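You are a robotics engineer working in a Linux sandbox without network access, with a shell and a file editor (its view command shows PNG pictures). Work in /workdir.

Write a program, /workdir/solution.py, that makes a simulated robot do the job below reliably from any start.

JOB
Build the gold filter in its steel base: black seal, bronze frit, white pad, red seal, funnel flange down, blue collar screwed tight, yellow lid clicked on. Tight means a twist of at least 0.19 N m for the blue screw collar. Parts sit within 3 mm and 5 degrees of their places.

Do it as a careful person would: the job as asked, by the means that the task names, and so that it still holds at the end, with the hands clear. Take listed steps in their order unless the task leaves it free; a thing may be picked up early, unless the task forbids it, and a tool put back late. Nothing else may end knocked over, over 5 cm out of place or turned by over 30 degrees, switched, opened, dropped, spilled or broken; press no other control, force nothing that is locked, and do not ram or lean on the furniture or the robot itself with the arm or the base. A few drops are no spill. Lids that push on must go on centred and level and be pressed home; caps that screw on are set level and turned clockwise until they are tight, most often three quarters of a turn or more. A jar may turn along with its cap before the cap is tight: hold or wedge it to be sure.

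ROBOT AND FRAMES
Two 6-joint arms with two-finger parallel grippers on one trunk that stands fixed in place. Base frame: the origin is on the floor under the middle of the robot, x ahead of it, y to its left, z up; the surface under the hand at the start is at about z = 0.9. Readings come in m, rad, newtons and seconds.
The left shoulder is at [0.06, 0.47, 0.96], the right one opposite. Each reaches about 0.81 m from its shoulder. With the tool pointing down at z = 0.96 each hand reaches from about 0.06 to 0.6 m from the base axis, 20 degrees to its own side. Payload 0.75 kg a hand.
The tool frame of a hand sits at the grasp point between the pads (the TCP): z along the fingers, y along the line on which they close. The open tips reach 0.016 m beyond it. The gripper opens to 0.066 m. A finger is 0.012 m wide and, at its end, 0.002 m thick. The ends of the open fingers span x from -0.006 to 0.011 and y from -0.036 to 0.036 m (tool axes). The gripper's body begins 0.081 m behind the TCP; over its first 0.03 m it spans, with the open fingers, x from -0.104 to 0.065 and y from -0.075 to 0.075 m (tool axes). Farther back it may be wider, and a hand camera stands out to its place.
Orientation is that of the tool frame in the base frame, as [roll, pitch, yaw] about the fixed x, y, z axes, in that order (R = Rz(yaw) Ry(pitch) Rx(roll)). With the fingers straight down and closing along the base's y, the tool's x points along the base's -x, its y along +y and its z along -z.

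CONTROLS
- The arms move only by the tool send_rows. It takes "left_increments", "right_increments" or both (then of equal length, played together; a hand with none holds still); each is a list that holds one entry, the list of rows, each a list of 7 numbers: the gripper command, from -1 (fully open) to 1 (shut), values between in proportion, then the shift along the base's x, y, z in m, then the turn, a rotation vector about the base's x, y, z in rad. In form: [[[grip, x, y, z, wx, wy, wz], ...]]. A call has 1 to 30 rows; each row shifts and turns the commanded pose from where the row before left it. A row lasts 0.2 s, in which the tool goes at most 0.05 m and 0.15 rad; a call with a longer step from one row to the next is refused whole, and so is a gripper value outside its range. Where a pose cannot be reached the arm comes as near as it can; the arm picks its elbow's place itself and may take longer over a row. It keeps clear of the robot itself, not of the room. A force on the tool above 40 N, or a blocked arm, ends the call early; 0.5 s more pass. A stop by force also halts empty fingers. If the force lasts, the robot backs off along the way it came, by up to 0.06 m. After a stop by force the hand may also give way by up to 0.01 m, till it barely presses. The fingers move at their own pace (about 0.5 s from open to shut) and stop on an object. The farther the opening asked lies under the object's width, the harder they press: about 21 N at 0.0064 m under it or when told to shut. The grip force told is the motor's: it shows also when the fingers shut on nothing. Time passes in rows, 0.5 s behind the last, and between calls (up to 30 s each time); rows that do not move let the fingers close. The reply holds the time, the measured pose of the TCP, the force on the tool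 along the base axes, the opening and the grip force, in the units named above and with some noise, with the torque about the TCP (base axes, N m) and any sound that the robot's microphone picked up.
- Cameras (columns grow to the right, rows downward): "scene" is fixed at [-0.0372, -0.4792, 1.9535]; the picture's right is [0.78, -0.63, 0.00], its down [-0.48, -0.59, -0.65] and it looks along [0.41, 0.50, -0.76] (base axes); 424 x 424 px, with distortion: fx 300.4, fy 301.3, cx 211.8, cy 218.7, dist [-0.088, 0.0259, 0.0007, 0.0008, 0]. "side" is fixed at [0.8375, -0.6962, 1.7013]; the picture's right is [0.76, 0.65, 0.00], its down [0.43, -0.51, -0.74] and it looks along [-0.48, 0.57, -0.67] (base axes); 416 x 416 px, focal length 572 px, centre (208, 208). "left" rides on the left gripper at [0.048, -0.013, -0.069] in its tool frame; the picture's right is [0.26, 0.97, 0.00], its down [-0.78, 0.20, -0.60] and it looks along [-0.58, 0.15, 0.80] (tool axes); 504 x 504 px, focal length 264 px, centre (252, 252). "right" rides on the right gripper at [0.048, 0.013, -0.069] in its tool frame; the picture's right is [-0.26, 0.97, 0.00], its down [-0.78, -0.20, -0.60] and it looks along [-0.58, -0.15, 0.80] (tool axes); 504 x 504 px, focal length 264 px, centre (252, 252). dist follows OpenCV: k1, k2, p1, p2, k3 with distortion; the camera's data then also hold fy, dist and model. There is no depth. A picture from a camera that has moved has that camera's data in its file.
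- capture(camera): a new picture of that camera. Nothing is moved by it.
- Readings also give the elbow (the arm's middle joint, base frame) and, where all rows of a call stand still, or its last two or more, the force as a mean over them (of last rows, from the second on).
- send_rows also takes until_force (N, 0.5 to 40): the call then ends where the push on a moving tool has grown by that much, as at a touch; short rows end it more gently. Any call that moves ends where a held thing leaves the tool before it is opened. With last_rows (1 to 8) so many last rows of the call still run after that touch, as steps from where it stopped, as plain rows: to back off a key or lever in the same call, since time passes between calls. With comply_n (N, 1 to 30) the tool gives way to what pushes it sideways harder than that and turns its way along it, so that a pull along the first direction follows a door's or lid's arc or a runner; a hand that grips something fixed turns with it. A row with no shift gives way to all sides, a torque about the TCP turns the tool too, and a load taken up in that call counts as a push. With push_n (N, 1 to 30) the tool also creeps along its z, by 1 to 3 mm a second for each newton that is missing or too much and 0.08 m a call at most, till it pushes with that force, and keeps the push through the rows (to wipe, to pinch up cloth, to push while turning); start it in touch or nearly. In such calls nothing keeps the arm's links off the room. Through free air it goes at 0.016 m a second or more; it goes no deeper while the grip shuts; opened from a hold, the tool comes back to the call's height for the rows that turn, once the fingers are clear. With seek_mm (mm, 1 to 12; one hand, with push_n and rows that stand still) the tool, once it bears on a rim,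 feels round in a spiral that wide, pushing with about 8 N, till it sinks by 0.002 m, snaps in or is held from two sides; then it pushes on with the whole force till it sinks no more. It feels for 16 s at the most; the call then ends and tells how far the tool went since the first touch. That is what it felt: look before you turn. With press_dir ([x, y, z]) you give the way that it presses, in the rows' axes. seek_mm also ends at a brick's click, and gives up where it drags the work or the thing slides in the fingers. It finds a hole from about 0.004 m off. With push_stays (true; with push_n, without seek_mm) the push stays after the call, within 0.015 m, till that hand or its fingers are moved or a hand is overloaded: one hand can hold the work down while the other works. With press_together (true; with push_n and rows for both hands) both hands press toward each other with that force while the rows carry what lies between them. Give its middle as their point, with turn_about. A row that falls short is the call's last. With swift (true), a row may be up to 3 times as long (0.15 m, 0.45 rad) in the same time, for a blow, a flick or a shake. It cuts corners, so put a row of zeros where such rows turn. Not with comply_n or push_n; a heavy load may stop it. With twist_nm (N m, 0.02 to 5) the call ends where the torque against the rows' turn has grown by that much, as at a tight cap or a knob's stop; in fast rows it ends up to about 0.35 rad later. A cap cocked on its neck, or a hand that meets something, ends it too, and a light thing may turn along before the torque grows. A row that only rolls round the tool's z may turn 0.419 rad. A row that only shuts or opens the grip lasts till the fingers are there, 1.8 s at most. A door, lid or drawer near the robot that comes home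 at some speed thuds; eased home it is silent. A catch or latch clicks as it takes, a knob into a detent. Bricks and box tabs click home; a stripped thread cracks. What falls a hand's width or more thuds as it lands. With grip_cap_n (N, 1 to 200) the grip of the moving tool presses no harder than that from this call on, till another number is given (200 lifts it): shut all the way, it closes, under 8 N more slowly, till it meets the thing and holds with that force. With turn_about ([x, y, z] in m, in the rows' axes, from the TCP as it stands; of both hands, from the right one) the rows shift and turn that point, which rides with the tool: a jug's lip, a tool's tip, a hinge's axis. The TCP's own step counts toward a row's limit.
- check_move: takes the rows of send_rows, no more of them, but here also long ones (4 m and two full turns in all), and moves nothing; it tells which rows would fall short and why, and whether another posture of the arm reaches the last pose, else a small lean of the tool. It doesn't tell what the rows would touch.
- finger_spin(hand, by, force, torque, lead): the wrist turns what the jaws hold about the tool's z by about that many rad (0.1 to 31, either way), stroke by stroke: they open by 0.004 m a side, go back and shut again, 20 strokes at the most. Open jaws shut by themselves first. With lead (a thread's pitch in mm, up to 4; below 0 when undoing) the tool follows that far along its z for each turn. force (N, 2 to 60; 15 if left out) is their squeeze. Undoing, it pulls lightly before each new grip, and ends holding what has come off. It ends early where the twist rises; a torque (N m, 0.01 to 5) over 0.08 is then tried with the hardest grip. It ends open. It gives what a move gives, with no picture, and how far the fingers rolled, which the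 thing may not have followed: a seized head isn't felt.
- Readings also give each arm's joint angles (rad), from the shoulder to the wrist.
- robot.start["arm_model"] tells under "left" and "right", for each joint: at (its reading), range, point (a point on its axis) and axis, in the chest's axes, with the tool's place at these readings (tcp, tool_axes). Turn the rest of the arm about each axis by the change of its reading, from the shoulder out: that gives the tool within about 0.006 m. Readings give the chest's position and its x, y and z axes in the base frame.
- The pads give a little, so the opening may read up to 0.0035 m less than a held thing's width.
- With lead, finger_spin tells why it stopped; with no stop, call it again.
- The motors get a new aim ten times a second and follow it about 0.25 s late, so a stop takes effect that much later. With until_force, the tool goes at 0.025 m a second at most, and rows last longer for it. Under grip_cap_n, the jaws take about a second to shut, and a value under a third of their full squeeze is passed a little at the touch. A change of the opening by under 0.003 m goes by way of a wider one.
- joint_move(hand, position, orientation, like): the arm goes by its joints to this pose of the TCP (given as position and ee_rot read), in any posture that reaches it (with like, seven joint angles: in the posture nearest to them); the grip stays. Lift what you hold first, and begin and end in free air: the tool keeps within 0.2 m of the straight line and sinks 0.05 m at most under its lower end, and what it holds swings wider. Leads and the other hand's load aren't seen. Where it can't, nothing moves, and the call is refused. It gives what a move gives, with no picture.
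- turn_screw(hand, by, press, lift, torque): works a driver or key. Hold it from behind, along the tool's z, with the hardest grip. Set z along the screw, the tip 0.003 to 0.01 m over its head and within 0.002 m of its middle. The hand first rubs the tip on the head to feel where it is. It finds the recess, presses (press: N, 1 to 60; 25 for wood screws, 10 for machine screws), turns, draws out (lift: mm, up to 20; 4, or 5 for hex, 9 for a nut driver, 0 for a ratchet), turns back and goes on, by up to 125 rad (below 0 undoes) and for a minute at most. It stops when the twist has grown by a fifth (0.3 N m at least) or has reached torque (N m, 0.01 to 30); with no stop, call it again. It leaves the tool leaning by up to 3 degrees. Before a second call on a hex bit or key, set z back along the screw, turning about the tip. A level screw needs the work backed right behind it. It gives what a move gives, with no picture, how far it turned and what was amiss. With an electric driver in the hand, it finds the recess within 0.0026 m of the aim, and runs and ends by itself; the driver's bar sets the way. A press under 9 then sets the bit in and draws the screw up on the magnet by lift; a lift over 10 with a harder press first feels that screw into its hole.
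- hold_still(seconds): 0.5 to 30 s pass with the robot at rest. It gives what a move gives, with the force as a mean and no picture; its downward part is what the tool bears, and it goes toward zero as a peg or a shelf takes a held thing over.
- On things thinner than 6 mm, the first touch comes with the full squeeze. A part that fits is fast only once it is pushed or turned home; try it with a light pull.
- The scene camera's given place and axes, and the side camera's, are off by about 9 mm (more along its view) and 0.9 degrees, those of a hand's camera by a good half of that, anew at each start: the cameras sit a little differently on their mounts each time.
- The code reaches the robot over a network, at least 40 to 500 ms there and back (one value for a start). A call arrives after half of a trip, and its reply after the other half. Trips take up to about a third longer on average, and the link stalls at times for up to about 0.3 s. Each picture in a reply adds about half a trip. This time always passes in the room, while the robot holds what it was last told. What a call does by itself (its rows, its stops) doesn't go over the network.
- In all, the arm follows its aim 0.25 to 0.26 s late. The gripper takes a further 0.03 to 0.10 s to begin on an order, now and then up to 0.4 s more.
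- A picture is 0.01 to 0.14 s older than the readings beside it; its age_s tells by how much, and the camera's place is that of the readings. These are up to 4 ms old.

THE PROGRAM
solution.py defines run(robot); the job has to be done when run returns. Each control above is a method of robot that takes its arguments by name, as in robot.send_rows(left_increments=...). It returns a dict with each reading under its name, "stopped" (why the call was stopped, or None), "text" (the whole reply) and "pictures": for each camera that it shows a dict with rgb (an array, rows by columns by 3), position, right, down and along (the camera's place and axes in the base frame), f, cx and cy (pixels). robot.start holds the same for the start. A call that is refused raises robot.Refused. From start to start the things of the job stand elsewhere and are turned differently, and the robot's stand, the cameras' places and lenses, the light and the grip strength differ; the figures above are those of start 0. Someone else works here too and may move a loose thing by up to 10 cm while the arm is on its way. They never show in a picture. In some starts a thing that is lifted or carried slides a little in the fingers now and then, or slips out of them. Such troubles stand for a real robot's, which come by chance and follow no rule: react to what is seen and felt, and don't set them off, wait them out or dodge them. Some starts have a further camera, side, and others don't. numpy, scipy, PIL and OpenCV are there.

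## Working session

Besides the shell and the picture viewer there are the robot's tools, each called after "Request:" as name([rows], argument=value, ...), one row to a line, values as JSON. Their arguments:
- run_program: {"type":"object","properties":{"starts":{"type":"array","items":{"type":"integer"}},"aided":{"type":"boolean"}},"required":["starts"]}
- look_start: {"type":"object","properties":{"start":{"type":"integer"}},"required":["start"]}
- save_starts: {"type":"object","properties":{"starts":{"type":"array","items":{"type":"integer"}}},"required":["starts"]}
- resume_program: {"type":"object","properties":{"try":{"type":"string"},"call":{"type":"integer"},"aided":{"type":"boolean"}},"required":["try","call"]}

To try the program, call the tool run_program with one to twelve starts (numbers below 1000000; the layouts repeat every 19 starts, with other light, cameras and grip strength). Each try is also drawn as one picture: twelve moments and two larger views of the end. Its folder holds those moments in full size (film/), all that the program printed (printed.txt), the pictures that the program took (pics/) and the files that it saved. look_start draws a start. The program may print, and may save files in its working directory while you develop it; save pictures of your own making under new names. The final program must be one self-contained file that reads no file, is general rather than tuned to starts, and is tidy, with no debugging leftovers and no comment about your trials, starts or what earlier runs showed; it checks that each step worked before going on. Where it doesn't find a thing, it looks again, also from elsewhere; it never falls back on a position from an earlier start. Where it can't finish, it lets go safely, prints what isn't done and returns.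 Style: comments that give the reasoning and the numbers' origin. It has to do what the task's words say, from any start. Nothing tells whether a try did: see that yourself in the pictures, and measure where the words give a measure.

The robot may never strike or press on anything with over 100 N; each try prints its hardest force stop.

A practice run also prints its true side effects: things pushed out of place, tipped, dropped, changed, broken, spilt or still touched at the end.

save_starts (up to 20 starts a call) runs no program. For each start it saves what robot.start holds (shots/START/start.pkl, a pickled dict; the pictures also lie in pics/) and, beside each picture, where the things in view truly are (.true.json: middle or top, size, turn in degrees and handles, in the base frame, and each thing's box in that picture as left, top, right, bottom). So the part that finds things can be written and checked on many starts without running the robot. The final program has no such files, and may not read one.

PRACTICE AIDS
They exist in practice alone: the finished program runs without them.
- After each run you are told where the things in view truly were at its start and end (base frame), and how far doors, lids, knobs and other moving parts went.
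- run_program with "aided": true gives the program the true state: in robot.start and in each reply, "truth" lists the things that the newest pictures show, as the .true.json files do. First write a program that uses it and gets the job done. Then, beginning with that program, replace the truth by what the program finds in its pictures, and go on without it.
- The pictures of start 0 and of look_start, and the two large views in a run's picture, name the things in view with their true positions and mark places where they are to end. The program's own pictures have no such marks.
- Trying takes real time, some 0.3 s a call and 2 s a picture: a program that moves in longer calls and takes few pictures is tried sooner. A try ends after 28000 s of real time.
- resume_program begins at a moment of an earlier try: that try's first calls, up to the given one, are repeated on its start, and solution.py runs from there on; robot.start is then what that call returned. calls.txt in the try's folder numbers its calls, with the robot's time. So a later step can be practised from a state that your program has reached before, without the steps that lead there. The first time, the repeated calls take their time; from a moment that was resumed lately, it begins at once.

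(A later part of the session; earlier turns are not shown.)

```bash
cd /workdir; sed -n 1,140p runs/055_start302/detail.txt | grep -v "^  \[[0-9]*\] L[0-6] " | cut -c1-170 | head -130
```

```text
   [1] send_rows l 10  p [0.2395, 0.3795, 1.1455] F [2.2, -1.5, 2.3] Mz 0.01 w 0.066
   [2] send_rows r 4  p [0.3331, -0.1619, 1.1099] F [3.3, 5.1, 3.0] Mz -0.02 w 0.066
   [3] hold_still r 0 {'seconds': 1.5} p [0.3332, -0.1621, 1.1096] F [3.1, 4.8, 2.2] Mz 0.0 w 0.066
   [5] send_rows r 9  p [0.2391, -0.3805, 1.1458] F [3.4, 0.0, 2.8] Mz 0.01 w 0.066
   [6] send_rows l 11  p [0.3284, 0.1026, 1.0992] F [-3.4, 4.0, -4.2] Mz -0.05 w 0.066
   [7] hold_still r 0 {'seconds': 1.5} p [0.2378, -0.3808, 1.1453] F [2.0, 1.0, 2.4] Mz 0.02 w 0.066
MARK 'black seal' call 8 t 18.7 {}
PLAN black seal left tilt 12 heading -56
   [9] send_rows l 11  p [0.4373, 0.1411, 0.9923] F [1.0, -0.5, 1.4] Mz 0.02 w 0.066
   [11] send_rows l 4  p [0.436, 0.1379, 0.9473] F [0.2, -0.4, 1.9] Mz -0.03 w 0.066
   [13] send_rows l 2  p [0.4366, 0.1366, 0.9377] F [0.6, 0.6, 1.8] Mz 0.03 w 0.066
   [14] send_rows l 3  p [0.4369, 0.1362, 0.9228] F [0.2, 0.2, 2.5] Mz -0.01 w 0.066
   [16] send_rows l 5  p [0.4347, 0.136, 0.9199] F [3.9, -2.9, 1.3] Mz 0.0 w 0.066
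   [17] send_rows l 5  p [0.4338, 0.1346, 0.9219] F [2.8, -2.9, -0.9] Mz -0.02 w 0.066
   [18] send_rows l 5  p [0.4335, 0.1355, 0.9235] F [1.8, -1.3, -2.9] Mz 0.03 w 0.066
   [19] send_rows l 5  p [0.4348, 0.1353, 0.9244] F [3.2, -2.2, -1.0] Mz -0.01 w 0.066
  [20] L7 l black seal  view 1.00 sup 1.00 surp 1.1 [-0.4  0.1 -0. ] [0.  0.1] 
   [21] send_rows l 1 {'grip_cap_n': 20} p [0.435, 0.1352, 0.9249] F [2.7, -2.0, -0.2] Mz -0.01 w 0.0352
   [22] send_rows l 5  p [0.4338, 0.1359, 0.9478] F [-0.3, -0.9, -2.5] Mz 0.02 w 0.0352
  [23] L8 l black seal  view 1.00 sup 0.87 surp 2.1 [-0.3  0.3  2. ] [-1.6  0.6] over [ 45.4 112.4  37.9] 0.1
  [23] L8 l black seal  view 1.00 sup 0.89 surp 0.7 [-0.2  0.2  2. ] [-1.4  0.8] over [ 45.4 112.4  37.9] 0.1
MARK 'carry black seal' call 23 t 43.5 {}
   [24] send_rows l 9  p [0.3782, 0.0317, 1.009] F [-5.3, 5.7, -2.9] Mz -0.03 w 0.0352
  [25] L9 l base        view 0.68 sup 0.32 surp 3.2 [ 3.  -6.2 15. ] [-1.4 -0.8] 
  [25] L9 l base        view 0.64 sup 0.44 surp 3.8 [ 13.3 -20.7   3.6] [-3.8 -1.2] 
  [25] L9 l base        view 0.69 sup 0.41 surp 3.3 [ 14.5 -16.1   2.9] [-0.2 -1. ] 
black seal: the base is not where it was; trying again
MARK 'recover black seal' call 25 t 47.0 {}
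   [26] send_rows l 10  p [0.3275, 0.0375, 1.1046] F [-0.9, 1.8, 0.0] Mz -0.06 w 0.0352
  [27] L10 l collar      view 0.00 sup 0.00 surp 0.0 [0. 0. 0.] [0. 0.] 
  [27] L10 l red seal    view 0.00 sup 0.00 surp 0.0 [0. 0. 0.] [0. 0.] 
  [27] L10 l bronze frit view 0.00 sup 0.00 surp 0.0 [0. 0. 0.] [0. 0.] 
  [27] L10 l lid         view 1.00 sup 0.96 surp 1.5 [10.9  1.4  2.4] [-0.3 -0.6] 
  [27] L10 l base        view 0.73 sup 0.81 surp 1.1 [2.  0.1 0.7] [-0.1 -0.4] 
  [27] L10 l white pad   view 1.00 sup 1.00 surp 1.0 [-3.4 -0.5 -0.4] [-0.1  0. ] 
  [27] L10 l funnel      view 1.00 sup 0.76 surp 2.6 [-1.2 -1.6  0.9] [0.1 0. ] 
MARK 'carry black seal+' call 27 t 51.4 {}
black seal: this grip does not reach the base; trying again
MARK 'recover black seal+' call 27 t 51.4 {}
   [28] send_rows l 13  p [0.4371, 0.1415, 0.9368] F [1.3, -1.8, 0.6] Mz 0.01 w 0.0352
   [29] send_rows l 3  p [0.4392, 0.139, 0.9296] F [-2.5, 2.6, 9.3] Mz -0.08 w 0.0352
   [30] send_rows l 8 {'push_n': 2} p [0.438, 0.1395, 0.9289] F [-2.1, 1.4, 4.0] Mz -0.02 w 0.0352
   [31] send_rows l 1  p [0.4387, 0.1397, 0.9281] F [0.5, -0.2, 1.5] Mz 0.02 w 0.066
   [32] send_rows l 5  p [0.4407, 0.1386, 1.0072] F [0.2, 0.0, -2.8] Mz -0.01 w 0.066
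   [33] send_rows l 11  p [0.3321, 0.1372, 1.119] F [2.2, -1.9, -0.9] Mz 0.01 w 0.066
  [34] L11 l collar      view 0.00 sup 0.00 surp 0.0 [0. 0. 0.] [0. 0.] 
  [34] L11 l red seal    view 1.00 sup 1.00 surp 0.8 [ 1.  -3.1 -1. ] [-0.3 -0. ] 
  [34] L11 l bronze frit view 1.00 sup 0.96 surp 1.0 [ 1.9  0.9 -2.3] [0.1 0.1] 
  [34] L11 l lid         view 0.00 sup 0.00 surp 0.0 [0. 0. 0.] [0. 0.] 
  [34] L11 l black seal  view 1.00 sup 0.96 surp 1.2 [ 0.7  0.2 -0.7] [-9.3  7.5] 
  [34] L11 l base        view 0.97 sup 0.73 surp 1.8 [-0.6  1.3 -0.4] [-0.1  0. ] 
  [34] L11 l base        view 0.96 sup 0.76 surp 1.4 [-1.5  2.1  0.8] [-0.3 -0. ] 
  [34] L11 l white pad   view 1.00 sup 0.91 surp 4.4 [ 0.6 -1.8 -1.1] [ 0.  -0.1] 
  [34] L11 l funnel      view 0.00 sup 0.00 surp 0.0 [0. 0. 0.] [0. 0.] 
   [35] send_rows l 7  p [0.4046, 0.1487, 1.0112] F [0.3, -0.7, 3.0] Mz 0.06 w 0.066
   [37] send_rows l 15  p [0.4309, 0.1802, 1.0037] F [-4.7, 3.1, -2.0] Mz 0.04 w 0.066
  [38] L13 l black seal  view 1.00 sup 0.77 surp 3.0 [ 2.2 -3.4 -0.9] [-28.9  -6.7] 
  [38] L13 l black seal  view 1.00 sup 0.66 surp 2.8 [  4.8 -15.   -6.7] [0.3 0.7] 
  [38] L13 l black seal  view 1.00 sup 0.53 surp 2.0 [ 2.5 -0.4 -3.9] [-18.4  -1.6] 
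  [38] L13 l black seal  view 1.00 sup 0.69 surp 3.1 [  4.5 -15.8  -7.2] [-10.8  -2.9] 
  [38] L13 l black seal  view 1.00 sup 0.52 surp 1.7 [ 2.1 -0.2 -3.4] [-12.2 -10.4] 
  [38] L13 l black seal  view 1.00 sup 0.66 surp 3.0 [  5.1 -14.8  -6.3] [-5.7 -8.7] 
  [38] L13 l black seal  view 1.00 sup 0.47 surp 1.1 [ 1.6 -0.  -2.4] [ -1.1 -10.4] 
  [38] L13 l black seal  view 1.00 sup 0.68 surp 2.9 [  5.1 -14.4  -6.2] [ 6.2 -8.5] 
  [38] L13 l black seal  view 1.00 sup 0.69 surp 2.0 [ 4.5 -2.8 -7.9] [-12.3   1.5] 
  [38] L13 l black seal  view 1.00 sup 0.84 surp 2.0 [ 1.8 -4.   1.4] [-17.8  -5.7] 
  [38] L13 l black seal  view 1.00 sup 0.66 surp 2.3 [ 4.  -2.8 -5.7] [-19.1   5.7] 
  [38] L13 l black seal  view 1.00 sup 0.70 surp 3.1 [  4.3 -15.6  -7.5] [7.1 6.8] 
  [38] L13 l black seal  view 1.00 sup 0.52 surp 2.4 [  5.8  -4.  -11.7] [-8.6 -4.6] 
  [38] L13 l black seal  view 1.00 sup 0.72 surp 3.0 [  4.1 -15.9  -7.4] [-4.6  5.7] 
  [38] L13 l black seal  view 1.00 sup 0.48 surp 1.8 [-3.8 -9.1  5.8] [  0.2 -10.3] 
  [38] L13 l black seal  view 1.00 sup 0.52 surp 1.8 [ 3.8 -9.2 -3.5] [-5.5 -1.3] 
  [38] L13 l black seal  view 1.00 sup 0.39 surp 1.9 [-4.8 -8.5  7.6] [-7.7 -5.9] 
  [38] L13 l black seal  view 1.00 sup 0.44 surp 2.3 [  2.3 -11.1  -8.3] [ 2.2 -4. ] 
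  [38] L13 l black seal  view 1.00 sup 0.34 surp 1.9 [ 5.9  0.5 -9.7] [ 1.5 -7.6] 
  [38] L13 l black seal  view 1.00 sup 0.53 surp 4.3 [  8.5 -19.6 -12. ] [-10.3  -9.8] 
  [38] L13 l black seal  view 1.00 sup 0.39 surp 3.3 [ 14.2  -3.4 -13.5] [-3.8 -3.9] 
  [38] L13 l black seal  view 1.00 sup 0.60 surp 1.8 [3.4 2.1 9.4] [-10.5   4.5] 
  [38] L13 l black seal  view 1.00 sup 0.49 surp 1.3 [ 4.3 -2.8 -4.7] [-3.7 -4.1] 
  [38] L13 l black seal  view 1.00 sup 0.86 surp 1.8 [ 2.1 -3.5  1.8] [-12.7 -10.8] 
  [38] L13 l black seal  view 1.00 sup 0.98 surp 0.8 [ 0.3 -2.8  1.4] [-4.5 -5.5] 
  [38] L13 l black seal  view 1.00 sup 0.86 surp 1.0 [ 1.8 -3.6  1.5] [-8.   0.9] 
  [38] L13 l black seal  view 1.00 sup 0.98 surp 1.3 [-0.  -2.9  1.3] [-9.2  8.3] 
  [38] L13 l black seal  view 1.00 sup 0.84 surp 1.3 [ 1.5 -3.9  1.2] [-10.6  -3.5] 
  [38] L13 l black seal  view 1.00 sup 0.62 surp 2.2 [-2.4 -1.9  5. ] [-12.8  16.5] 
  [38] L13 l black seal  view 1.00 sup 0.85 surp 2.3 [ 1.2 -4.2  1.3] [-22.1   3.5] 
  [38] L13 l black seal  view 1.00 sup 0.49 surp 2.8 [  7.4  -3.4 -14.7] [ 6.  -6.9] 
  [38] L13 l black seal  view 1.00 sup 0.70 surp 3.6 [  3.7 -16.7  -8.5] [-6.6 16.8] 
  [38] L13 l black seal  view 1.00 sup 0.45 surp 2.5 [-4.8 -6.8  4.4] [-16.9 -15. ] 
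  [38] L13 l black seal  view 1.00 sup 0.51 surp 2.6 [  4.5 -12.   -6.3] [-4.1  9.3] 
  [38] L13 l black seal  view 1.00 sup 0.46 surp 1.9 [  0.6 -10.5   1.5] [-12.  -2.] 
  [38] L13 l black seal  view 1.00 sup 0.49 surp 1.0 [ 0.9  4.6 -5.1] [-1.   4.8] 
  [38] L13 l black seal  view 1.00 sup 0.30 surp 1.1 [-2.6 -7.4  1.6] [ 0.1 -2.6] 
  [38] L13 l black seal  view 1.00 sup 0.39 surp 1.0 [-1.5  5.  -4.9] [ 2.4 -0.8] 
  [38] L13 l black seal  view 1.00 sup 0.32 surp 1.7 [-8.2 -6.   5.3] [ 3.2 -3.8] 
  [38] L13 l black seal  view 1.00 sup 0.33 surp 0.7 [-0.9  0.7  2. ] [-6.   2.1] 
  [38] L13 l black seal  view 1.00 sup 0.32 surp 0.7 [ 1.5 -0.1 -2.7] [ 3.  -4.1] 
  [38] L13 l black seal  view 1.00 sup 0.47 surp 3.7 [  9.9 -15.1  -8.9] [ -9.3 -10.8] 
  [38] L13 l black seal  view 1.00 sup 0.43 surp 2.7 [ -4.  -14.7  -9.8] [-4.1  2.9] 
  [38] L13 l black seal  view 1.00 sup 0.55 surp 1.4 [3.7 2.1 8.8] [ 0.8 -6.7] 
  [38] L13 l black seal  view 1.00 sup 0.48 surp 1.2 [ 5.6 -1.9 -2.7] [ 4.3 -2.1] 
  [38] L13 l black seal  view 1.00 sup 0.86 surp 1.7 [ 2.2 -3.3  1.4] [  0.2 -16.4] 
  [38] L13 l black seal  view 1.00 sup 0.70 surp 1.1 [ 3.1 -4.2 -3.7] [ 2.2 -3.5] 
  [38] L13 l black seal  view 1.00 sup 0.86 surp 0.8 [ 1.8 -3.3  1.2] [5.6 1.2] 
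  [38] L13 l black seal  view 1.00 sup 0.98 surp 1.5 [-0.1 -2.6  1.1] [ 5.1 13.7] 
  [38] L13 l black seal  view 1.00 sup 0.85 surp 0.6 [ 1.5 -3.8  0.7] [-0.4  0.8] 
  [38] L13 l black seal  view 1.00 sup 0.62 surp 2.0 [-3.5 -4.6  3.2] [-0.2 18.2] 
  [38] L13 l black seal  view 1.00 sup 0.85 surp 1.8 [ 1.  -3.9  1.1] [-12.1  12.6] 
  [38] L13 l black seal  view 1.00 sup 0.59 surp 3.4 [-3.5 -1.6  6.9] [ 23.7 -21.1] 
  [38] L13 l black seal  view 1.00 sup 0.51 surp 1.4 [-3.5  0.2  8.4] [-3.9  1.5] 
  [38] L13 l black seal  view 1.00 sup 0.61 surp 2.9 [-4.3 -2.   8. ] [  9.5 -24.1] 
  [38] L13 l black seal  view 1.00 sup 0.43 surp 1.8 [ -2.7 -11.3  -1. ] [-7.4  3.1] 
  [38] L13 l black seal  view 1.00 sup 0.57 surp 1.5 [ 1.2 -6.5 -2.2] [ 5.7 -9.4] 
  [38] L13 l black seal  view 1.00 sup 0.39 surp 3.9 [  8.4 -13.9 -16.7] [-1.3  0.2] 
```

View /workdir/runs/055_start302/film.png

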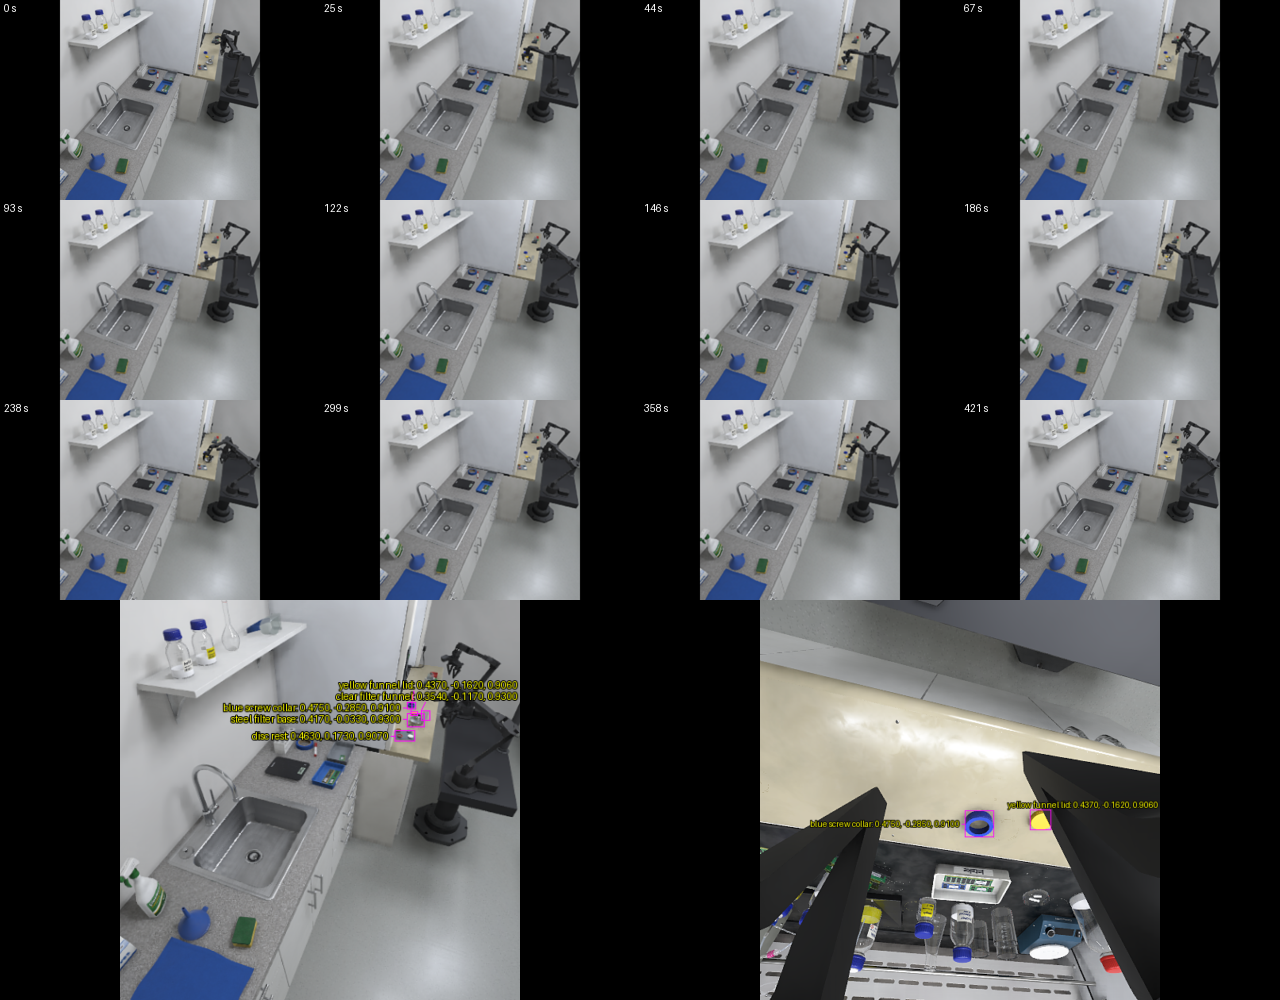

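```bash
cd /workdir && wc -l src/* && wc -l runs/055_start302/detail.txt && grep -n "" runs/055_start302/detail.txt | cut -c1-220 | head -150
```

```text
   59 src/a_head.py
   97 src/b_shapes.py
  416 src/c_vision.py
  239 src/d_arm.py
  217 src/e_world.py
  432 src/f_job.py
  474 src/g_steps.py
 1934 total
1047 runs/055_start302/detail.txt
1:   [1] send_rows l 10  p [0.2395, 0.3795, 1.1455] F [2.2, -1.5, 2.3] Mz 0.01 w 0.066
2:   [2] send_rows r 4  p [0.3331, -0.1619, 1.1099] F [3.3, 5.1, 3.0] Mz -0.02 w 0.066
3:   [3] hold_still r 0 {'seconds': 1.5} p [0.3332, -0.1621, 1.1096] F [3.1, 4.8, 2.2] Mz 0.0 w 0.066
4:  [4] L0 r collar      view 0.77 sup 0.98 surp 0.4 [-1.4  4.   1.2] [ 0.2 -0.5] 
5:  [4] L0 r lid         view 1.00 sup 1.00 surp 0.4 [ 0.9 -0.5 -1.6] [-0.2 -0.2] 
6:  [4] L0 r funnel      view 1.00 sup 0.83 surp 0.6 [ 1.5 -0.2 -1.5] [ 0.  -0.3] 
7:  [4] L1 r collar      view 0.92 sup 0.97 surp 0.9 [-2.6 -1.   1.5] [-0.2  0. ] 
8:  [4] L1 r lid         view 1.00 sup 0.98 surp 0.4 [-0.6  0.2  0.6] [ 0. -0.] 
9:  [4] L1 r base        view 0.71 sup 0.90 surp 0.9 [ 0.4 -0.1  1.3] [ 0.1 -0.2] 
10:  [4] L1 r funnel      view 1.00 sup 0.91 surp 1.2 [-0.1  0.2  0. ] [-0.2 -0.2] 
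11:   [5] send_rows r 9  p [0.2391, -0.3805, 1.1458] F [3.4, 0.0, 2.8] Mz 0.01 w 0.066
12:   [6] send_rows l 11  p [0.3284, 0.1026, 1.0992] F [-3.4, 4.0, -4.2] Mz -0.05 w 0.066
13:   [7] hold_still r 0 {'seconds': 1.5} p [0.2378, -0.3808, 1.1453] F [2.0, 1.0, 2.4] Mz 0.02 w 0.066
14:  [8] L2 l collar      view 0.00 sup 0.00 surp 0.0 [0. 0. 0.] [0. 0.] 
15:  [8] L2 l red seal    view 1.00 sup 1.00 surp 0.9 [1.9 1.1 0.2] [1.7 0. ] 
16:  [8] L2 l bronze frit view 1.00 sup 1.00 surp 1.1 [ 8.1  3.1 -5. ] [0.5 0.4] 
17:  [8] L2 l lid         view 0.00 sup 0.00 surp 0.0 [0. 0. 0.] [0. 0.] 
18:  [8] L2 l black seal  view 1.00 sup 0.89 surp 0.9 [-3.4 -1.3  3.7] [-0.1 -0.1] 
19:  [8] L2 l base        view 0.54 sup 0.54 surp 3.5 [18.2 16.2 -8.7] [ 1.3 -0.4] 
20:  [8] L2 l white pad   view 1.00 sup 1.00 surp 0.5 [-1.4  0.5  1.6] [0.1 0.1] 
21:  [8] L2 l funnel      view 0.19 sup 0.35 surp 2.2 [12.4 -9.1  9.7] [-1.5 -0. ] 
22:  [8] L3 l collar      view 0.00 sup 0.00 surp 0.0 [0. 0. 0.] [0. 0.] 
23:  [8] L3 l red seal    view 0.52 sup 1.00 surp 2.1 [-1.1 -7.2 -2.6] [-0.6 -0.5] 
24:  [8] L3 l bronze frit view 1.00 sup 0.96 surp 2.2 [ 0.5 -6.9 -3.4] [-0.7 -0.2] 
25:  [8] L3 l lid         view 0.46 sup 1.00 surp 3.0 [24.7 13.5 -5. ] [ 0.2 -0.3] 
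26:  [8] L3 l black seal  view 1.00 sup 0.89 surp 1.5 [-2.1 -1.4  2.8] [ 0. -0.] 
27:  [8] L3 l base        view 0.91 sup 0.78 surp 4.6 [14.9 16.2 -0.8] [1.4 0.2] 
28:  [8] L3 l white pad   view 0.91 sup 1.00 surp 1.0 [-0.9 -0.4  0.3] [ 0. -0.] 
29:  [8] L3 l funnel      view 0.37 sup 0.76 surp 2.6 [ 5.4 -1.6  1.7] [-0.3 -0.1] 
30:MARK 'black seal' call 8 t 18.7 {}
31:PLAN black seal left tilt 12 heading -56
32:   [9] send_rows l 11  p [0.4373, 0.1411, 0.9923] F [1.0, -0.5, 1.4] Mz 0.02 w 0.066
33:  [10] L4 l black seal  view 1.00 sup 0.99 surp 1.1 [-3.1 -5.2  3.3] [-0.4 -0.2] 
34:   [11] send_rows l 4  p [0.436, 0.1379, 0.9473] F [0.2, -0.4, 1.9] Mz -0.03 w 0.066
35:  [12] L5 l black seal  view 1.00 sup 1.00 surp 0.9 [-0.8  0.1 -0.2] [ 0.4 -0.1] 
36:   [13] send_rows l 2  p [0.4366, 0.1366, 0.9377] F [0.6, 0.6, 1.8] Mz 0.03 w 0.066
37:   [14] send_rows l 3  p [0.4369, 0.1362, 0.9228] F [0.2, 0.2, 2.5] Mz -0.01 w 0.066
38:  [15] L6 l black seal  view 1.00 sup 1.00 surp 0.7 [-0.4 -0.  -0. ] [0.1 0. ] 
39:   [16] send_rows l 5  p [0.4347, 0.136, 0.9199] F [3.9, -2.9, 1.3] Mz 0.0 w 0.066
40:   [17] send_rows l 5  p [0.4338, 0.1346, 0.9219] F [2.8, -2.9, -0.9] Mz -0.02 w 0.066
41:   [18] send_rows l 5  p [0.4335, 0.1355, 0.9235] F [1.8, -1.3, -2.9] Mz 0.03 w 0.066
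42:   [19] send_rows l 5  p [0.4348, 0.1353, 0.9244] F [3.2, -2.2, -1.0] Mz -0.01 w 0.066
43:  [20] L7 l black seal  view 1.00 sup 1.00 surp 1.1 [-0.4  0.1 -0. ] [0.  0.1] 
44:   [21] send_rows l 1 {'grip_cap_n': 20} p [0.435, 0.1352, 0.9249] F [2.7, -2.0, -0.2] Mz -0.01 w 0.0352
45:   [22] send_rows l 5  p [0.4338, 0.1359, 0.9478] F [-0.3, -0.9, -2.5] Mz 0.02 w 0.0352
46:  [23] L8 l black seal  view 1.00 sup 0.87 surp 2.1 [-0.3  0.3  2. ] [-1.6  0.6] over [ 45.4 112.4  37.9] 0.1
47:  [23] L8 l black seal  view 1.00 sup 0.89 surp 0.7 [-0.2  0.2  2. ] [-1.4  0.8] over [ 45.4 112.4  37.9] 0.1
48:MARK 'carry black seal' call 23 t 43.5 {}
49:   [24] send_rows l 9  p [0.3782, 0.0317, 1.009] F [-5.3, 5.7, -2.9] Mz -0.03 w 0.0352
50:  [25] L9 l base        view 0.68 sup 0.32 surp 3.2 [ 3.  -6.2 15. ] [-1.4 -0.8] 
51:  [25] L9 l base        view 0.64 sup 0.44 surp 3.8 [ 13.3 -20.7   3.6] [-3.8 -1.2] 
52:  [25] L9 l base        view 0.69 sup 0.41 surp 3.3 [ 14.5 -16.1   2.9] [-0.2 -1. ] 
53:black seal: the base is not where it was; trying again
54:MARK 'recover black seal' call 25 t 47.0 {}
55:   [26] send_rows l 10  p [0.3275, 0.0375, 1.1046] F [-0.9, 1.8, 0.0] Mz -0.06 w 0.0352
56:  [27] L10 l collar      view 0.00 sup 0.00 surp 0.0 [0. 0. 0.] [0. 0.] 
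57:  [27] L10 l red seal    view 0.00 sup 0.00 surp 0.0 [0. 0. 0.] [0. 0.] 
58:  [27] L10 l bronze frit view 0.00 sup 0.00 surp 0.0 [0. 0. 0.] [0. 0.] 
59:  [27] L10 l lid         view 1.00 sup 0.96 surp 1.5 [10.9  1.4  2.4] [-0.3 -0.6] 
60:  [27] L10 l base        view 0.73 sup 0.81 surp 1.1 [2.  0.1 0.7] [-0.1 -0.4] 
61:  [27] L10 l white pad   view 1.00 sup 1.00 surp 1.0 [-3.4 -0.5 -0.4] [-0.1  0. ] 
62:  [27] L10 l funnel      view 1.00 sup 0.76 surp 2.6 [-1.2 -1.6  0.9] [0.1 0. ] 
63:MARK 'carry black seal+' call 27 t 51.4 {}
64:black seal: this grip does not reach the base; trying again
65:MARK 'recover black seal+' call 27 t 51.4 {}
66:   [28] send_rows l 13  p [0.4371, 0.1415, 0.9368] F [1.3, -1.8, 0.6] Mz 0.01 w 0.0352
67:   [29] send_rows l 3  p [0.4392, 0.139, 0.9296] F [-2.5, 2.6, 9.3] Mz -0.08 w 0.0352
68:   [30] send_rows l 8 {'push_n': 2} p [0.438, 0.1395, 0.9289] F [-2.1, 1.4, 4.0] Mz -0.02 w 0.0352
69:   [31] send_rows l 1  p [0.4387, 0.1397, 0.9281] F [0.5, -0.2, 1.5] Mz 0.02 w 0.066
70:   [32] send_rows l 5  p [0.4407, 0.1386, 1.0072] F [0.2, 0.0, -2.8] Mz -0.01 w 0.066
71:   [33] send_rows l 11  p [0.3321, 0.1372, 1.119] F [2.2, -1.9, -0.9] Mz 0.01 w 0.066
72:  [34] L11 l collar      view 0.00 sup 0.00 surp 0.0 [0. 0. 0.] [0. 0.] 
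73:  [34] L11 l red seal    view 1.00 sup 1.00 surp 0.8 [ 1.  -3.1 -1. ] [-0.3 -0. ] 
74:  [34] L11 l bronze frit view 1.00 sup 0.96 surp 1.0 [ 1.9  0.9 -2.3] [0.1 0.1] 
75:  [34] L11 l lid         view 0.00 sup 0.00 surp 0.0 [0. 0. 0.] [0. 0.] 
76:  [34] L11 l black seal  view 1.00 sup 0.96 surp 1.2 [ 0.7  0.2 -0.7] [-9.3  7.5] 
77:  [34] L11 l base        view 0.97 sup 0.73 surp 1.8 [-0.6  1.3 -0.4] [-0.1  0. ] 
78:  [34] L11 l base        view 0.96 sup 0.76 surp 1.4 [-1.5  2.1  0.8] [-0.3 -0. ] 
79:  [34] L11 l white pad   view 1.00 sup 0.91 surp 4.4 [ 0.6 -1.8 -1.1] [ 0.  -0.1] 
80:  [34] L11 l funnel      view 0.00 sup 0.00 surp 0.0 [0. 0. 0.] [0. 0.] 
81:   [35] send_rows l 7  p [0.4046, 0.1487, 1.0112] F [0.3, -0.7, 3.0] Mz 0.06 w 0.066
82:   [37] send_rows l 15  p [0.4309, 0.1802, 1.0037] F [-4.7, 3.1, -2.0] Mz 0.04 w 0.066
83:  [38] L13 l black seal  view 1.00 sup 0.77 surp 3.0 [ 2.2 -3.4 -0.9] [-28.9  -6.7] 
84:  [38] L13 l black seal  view 1.00 sup 0.66 surp 2.8 [  4.8 -15.   -6.7] [0.3 0.7] 
85:  [38] L13 l black seal  view 1.00 sup 0.53 surp 2.0 [ 2.5 -0.4 -3.9] [-18.4  -1.6] 
86:  [38] L13 l black seal  view 1.00 sup 0.69 surp 3.1 [  4.5 -15.8  -7.2] [-10.8  -2.9] 
87:  [38] L13 l black seal  view 1.00 sup 0.52 surp 1.7 [ 2.1 -0.2 -3.4] [-12.2 -10.4] 
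88:  [38] L13 l black seal  view 1.00 sup 0.66 surp 3.0 [  5.1 -14.8  -6.3] [-5.7 -8.7] 
89:  [38] L13 l black seal  view 1.00 sup 0.47 surp 1.1 [ 1.6 -0.  -2.4] [ -1.1 -10.4] 
90:  [38] L13 l black seal  view 1.00 sup 0.68 surp 2.9 [  5.1 -14.4  -6.2] [ 6.2 -8.5] 
91:  [38] L13 l black seal  view 1.00 sup 0.69 surp 2.0 [ 4.5 -2.8 -7.9] [-12.3   1.5] 
92:  [38] L13 l black seal  view 1.00 sup 0.84 surp 2.0 [ 1.8 -4.   1.4] [-17.8  -5.7] 
93:  [38] L13 l black seal  view 1.00 sup 0.66 surp 2.3 [ 4.  -2.8 -5.7] [-19.1   5.7] 
94:  [38] L13 l black seal  view 1.00 sup 0.70 surp 3.1 [  4.3 -15.6  -7.5] [7.1 6.8] 
95:  [38] L13 l black seal  view 1.00 sup 0.52 surp 2.4 [  5.8  -4.  -11.7] [-8.6 -4.6] 
96:  [38] L13 l black seal  view 1.00 sup 0.72 surp 3.0 [  4.1 -15.9  -7.4] [-4.6  5.7] 
97:  [38] L13 l black seal  view 1.00 sup 0.48 surp 1.8 [-3.8 -9.1  5.8] [  0.2 -10.3] 
98:  [38] L13 l black seal  view 1.00 sup 0.52 surp 1.8 [ 3.8 -9.2 -3.5] [-5.5 -1.3] 
99:  [38] L13 l black seal  view 1.00 sup 0.39 surp 1.9 [-4.8 -8.5  7.6] [-7.7 -5.9] 
100:  [38] L13 l black seal  view 1.00 sup 0.44 surp 2.3 [  2.3 -11.1  -8.3] [ 2.2 -4. ] 
101:  [38] L13 l black seal  view 1.00 sup 0.34 surp 1.9 [ 5.9  0.5 -9.7] [ 1.5 -7.6] 
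102:  [38] L13 l black seal  view 1.00 sup 0.53 surp 4.3 [  8.5 -19.6 -12. ] [-10.3  -9.8] 
103:  [38] L13 l black seal  view 1.00 sup 0.39 surp 3.3 [ 14.2  -3.4 -13.5] [-3.8 -3.9] 
104:  [38] L13 l black seal  view 1.00 sup 0.60 surp 1.8 [3.4 2.1 9.4] [-10.5   4.5] 
105:  [38] L13 l black seal  view 1.00 sup 0.49 surp 1.3 [ 4.3 -2.8 -4.7] [-3.7 -4.1] 
106:  [38] L13 l black seal  view 1.00 sup 0.86 surp 1.8 [ 2.1 -3.5  1.8] [-12.7 -10.8] 
107:  [38] L13 l black seal  view 1.00 sup 0.98 surp 0.8 [ 0.3 -2.8  1.4] [-4.5 -5.5] 
108:  [38] L13 l black seal  view 1.00 sup 0.86 surp 1.0 [ 1.8 -3.6  1.5] [-8.   0.9] 
109:  [38] L13 l black seal  view 1.00 sup 0.98 surp 1.3 [-0.  -2.9  1.3] [-9.2  8.3] 
110:  [38] L13 l black seal  view 1.00 sup 0.84 surp 1.3 [ 1.5 -3.9  1.2] [-10.6  -3.5] 
111:  [38] L13 l black seal  view 1.00 sup 0.62 surp 2.2 [-2.4 -1.9  5. ] [-12.8  16.5] 
112:  [38] L13 l black seal  view 1.00 sup 0.85 surp 2.3 [ 1.2 -4.2  1.3] [-22.1   3.5] 
113:  [38] L13 l black seal  view 1.00 sup 0.49 surp 2.8 [  7.4  -3.4 -14.7] [ 6.  -6.9] 
114:  [38] L13 l black seal  view 1.00 sup 0.70 surp 3.6 [  3.7 -16.7  -8.5] [-6.6 16.8] 
115:  [38] L13 l black seal  view 1.00 sup 0.45 surp 2.5 [-4.8 -6.8  4.4] [-16.9 -15. ] 
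116:  [38] L13 l black seal  view 1.00 sup 0.51 surp 2.6 [  4.5 -12.   -6.3] [-4.1  9.3] 
117:  [38] L13 l black seal  view 1.00 sup 0.46 surp 1.9 [  0.6 -10.5   1.5] [-12.  -2.] 
118:  [38] L13 l black seal  view 1.00 sup 0.49 surp 1.0 [ 0.9  4.6 -5.1] [-1.   4.8] 
119:  [38] L13 l black seal  view 1.00 sup 0.30 surp 1.1 [-2.6 -7.4  1.6] [ 0.1 -2.6] 
120:  [38] L13 l black seal  view 1.00 sup 0.39 surp 1.0 [-1.5  5.  -4.9] [ 2.4 -0.8] 
121:  [38] L13 l black seal  view 1.00 sup 0.32 surp 1.7 [-8.2 -6.   5.3] [ 3.2 -3.8] 
122:  [38] L13 l black seal  view 1.00 sup 0.33 surp 0.7 [-0.9  0.7  2. ] [-6.   2.1] 
123:  [38] L13 l black seal  view 1.00 sup 0.32 surp 0.7 [ 1.5 -0.1 -2.7] [ 3.  -4.1] 
124:  [38] L13 l black seal  view 1.00 sup 0.47 surp 3.7 [  9.9 -15.1  -8.9] [ -9.3 -10.8] 
125:  [38] L13 l black seal  view 1.00 sup 0.43 surp 2.7 [ -4.  -14.7  -9.8] [-4.1  2.9] 
126:  [38] L13 l black seal  view 1.00 sup 0.55 surp 1.4 [3.7 2.1 8.8] [ 0.8 -6.7] 
127:  [38] L13 l black seal  view 1.00 sup 0.48 surp 1.2 [ 5.6 -1.9 -2.7] [ 4.3 -2.1] 
128:  [38] L13 l black seal  view 1.00 sup 0.86 surp 1.7 [ 2.2 -3.3  1.4] [  0.2 -16.4] 
129:  [38] L13 l black seal  view 1.00 sup 0.70 surp 1.1 [ 3.1 -4.2 -3.7] [ 2.2 -3.5] 
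130:  [38] L13 l black seal  view 1.00 sup 0.86 surp 0.8 [ 1.8 -3.3  1.2] [5.6 1.2] 
131:  [38] L13 l black seal  view 1.00 sup 0.98 surp 1.5 [-0.1 -2.6  1.1] [ 5.1 13.7] 
132:  [38] L13 l black seal  view 1.00 sup 0.85 surp 0.6 [ 1.5 -3.8  0.7] [-0.4  0.8] 
133:  [38] L13 l black seal  view 1.00 sup 0.62 surp 2.0 [-3.5 -4.6  3.2] [-0.2 18.2] 
134:  [38] L13 l black seal  view 1.00 sup 0.85 surp 1.8 [ 1.  -3.9  1.1] [-12.1  12.6] 
135:  [38] L13 l black seal  view 1.00 sup 0.59 surp 3.4 [-3.5 -1.6  6.9] [ 23.7 -21.1] 
136:  [38] L13 l black seal  view 1.00 sup 0.51 surp 1.4 [-3.5  0.2  8.4] [-3.9  1.5] 
137:  [38] L13 l black seal  view 1.00 sup 0.61 surp 2.9 [-4.3 -2.   8. ] [  9.5 -24.1] 
138:  [38] L13 l black seal  view 1.00 sup 0.43 surp 1.8 [ -2.7 -11.3  -1. ] [-7.4  3.1] 
139:  [38] L13 l black seal  view 1.00 sup 0.57 surp 1.5 [ 1.2 -6.5 -2.2] [ 5.7 -9.4] 
140:  [38] L13 l black seal  view 1.00 sup 0.39 surp 3.9 [  8.4 -13.9 -16.7] [-1.3  0.2] 
141:  [38] L13 l black seal  view 1.00 sup 0.98 surp 2.9 [-0.5 -3.   1.1] [-10.3  27. ] 
142:  [38] L13 l black seal  view 1.00 sup 0.87 surp 1.8 [ 1.  -3.9  1.1] [-12.4  12.3] 
143:  [38] L13 l black seal  view 1.00 sup 0.98 surp 1.9 [ 0.3 -3.2  1.5] [-17.4  -5.5] 
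144:  [38] L13 l black seal  view 1.00 sup 0.85 surp 2.0 [ 1.8 -4.   1.3] [-17.6  -6.5] 
145:  [38] L13 l black seal  view 1.00 sup 0.98 surp 1.2 [ 0.3 -2.5  1.2] [10.4 -5.5] 
146:  [38] L13 l black seal  view 1.00 sup 0.86 surp 0.8 [ 1.8 -3.3  1.2] [5.6 1.2] 
147:  [38] L13 l black seal  view 1.00 sup 0.98 surp 1.3 [-0.  -2.9  1.3] [-9.2  8.3] 
148:  [38] L13 l black seal  view 1.00 sup 0.86 surp 1.4 [ 1.6 -4.3  0.6] [-12.6   0.8] 
149:  [38] L13 l black seal  view 1.00 sup 0.98 surp 1.5 [-0.1 -2.6  1.1] [ 5.  13.7] 
150:  [38] L13 l black seal  view 1.00 sup 0.85 surp 0.6 [ 1.5 -3.8  0.7] [-0.2  0.4] 
```

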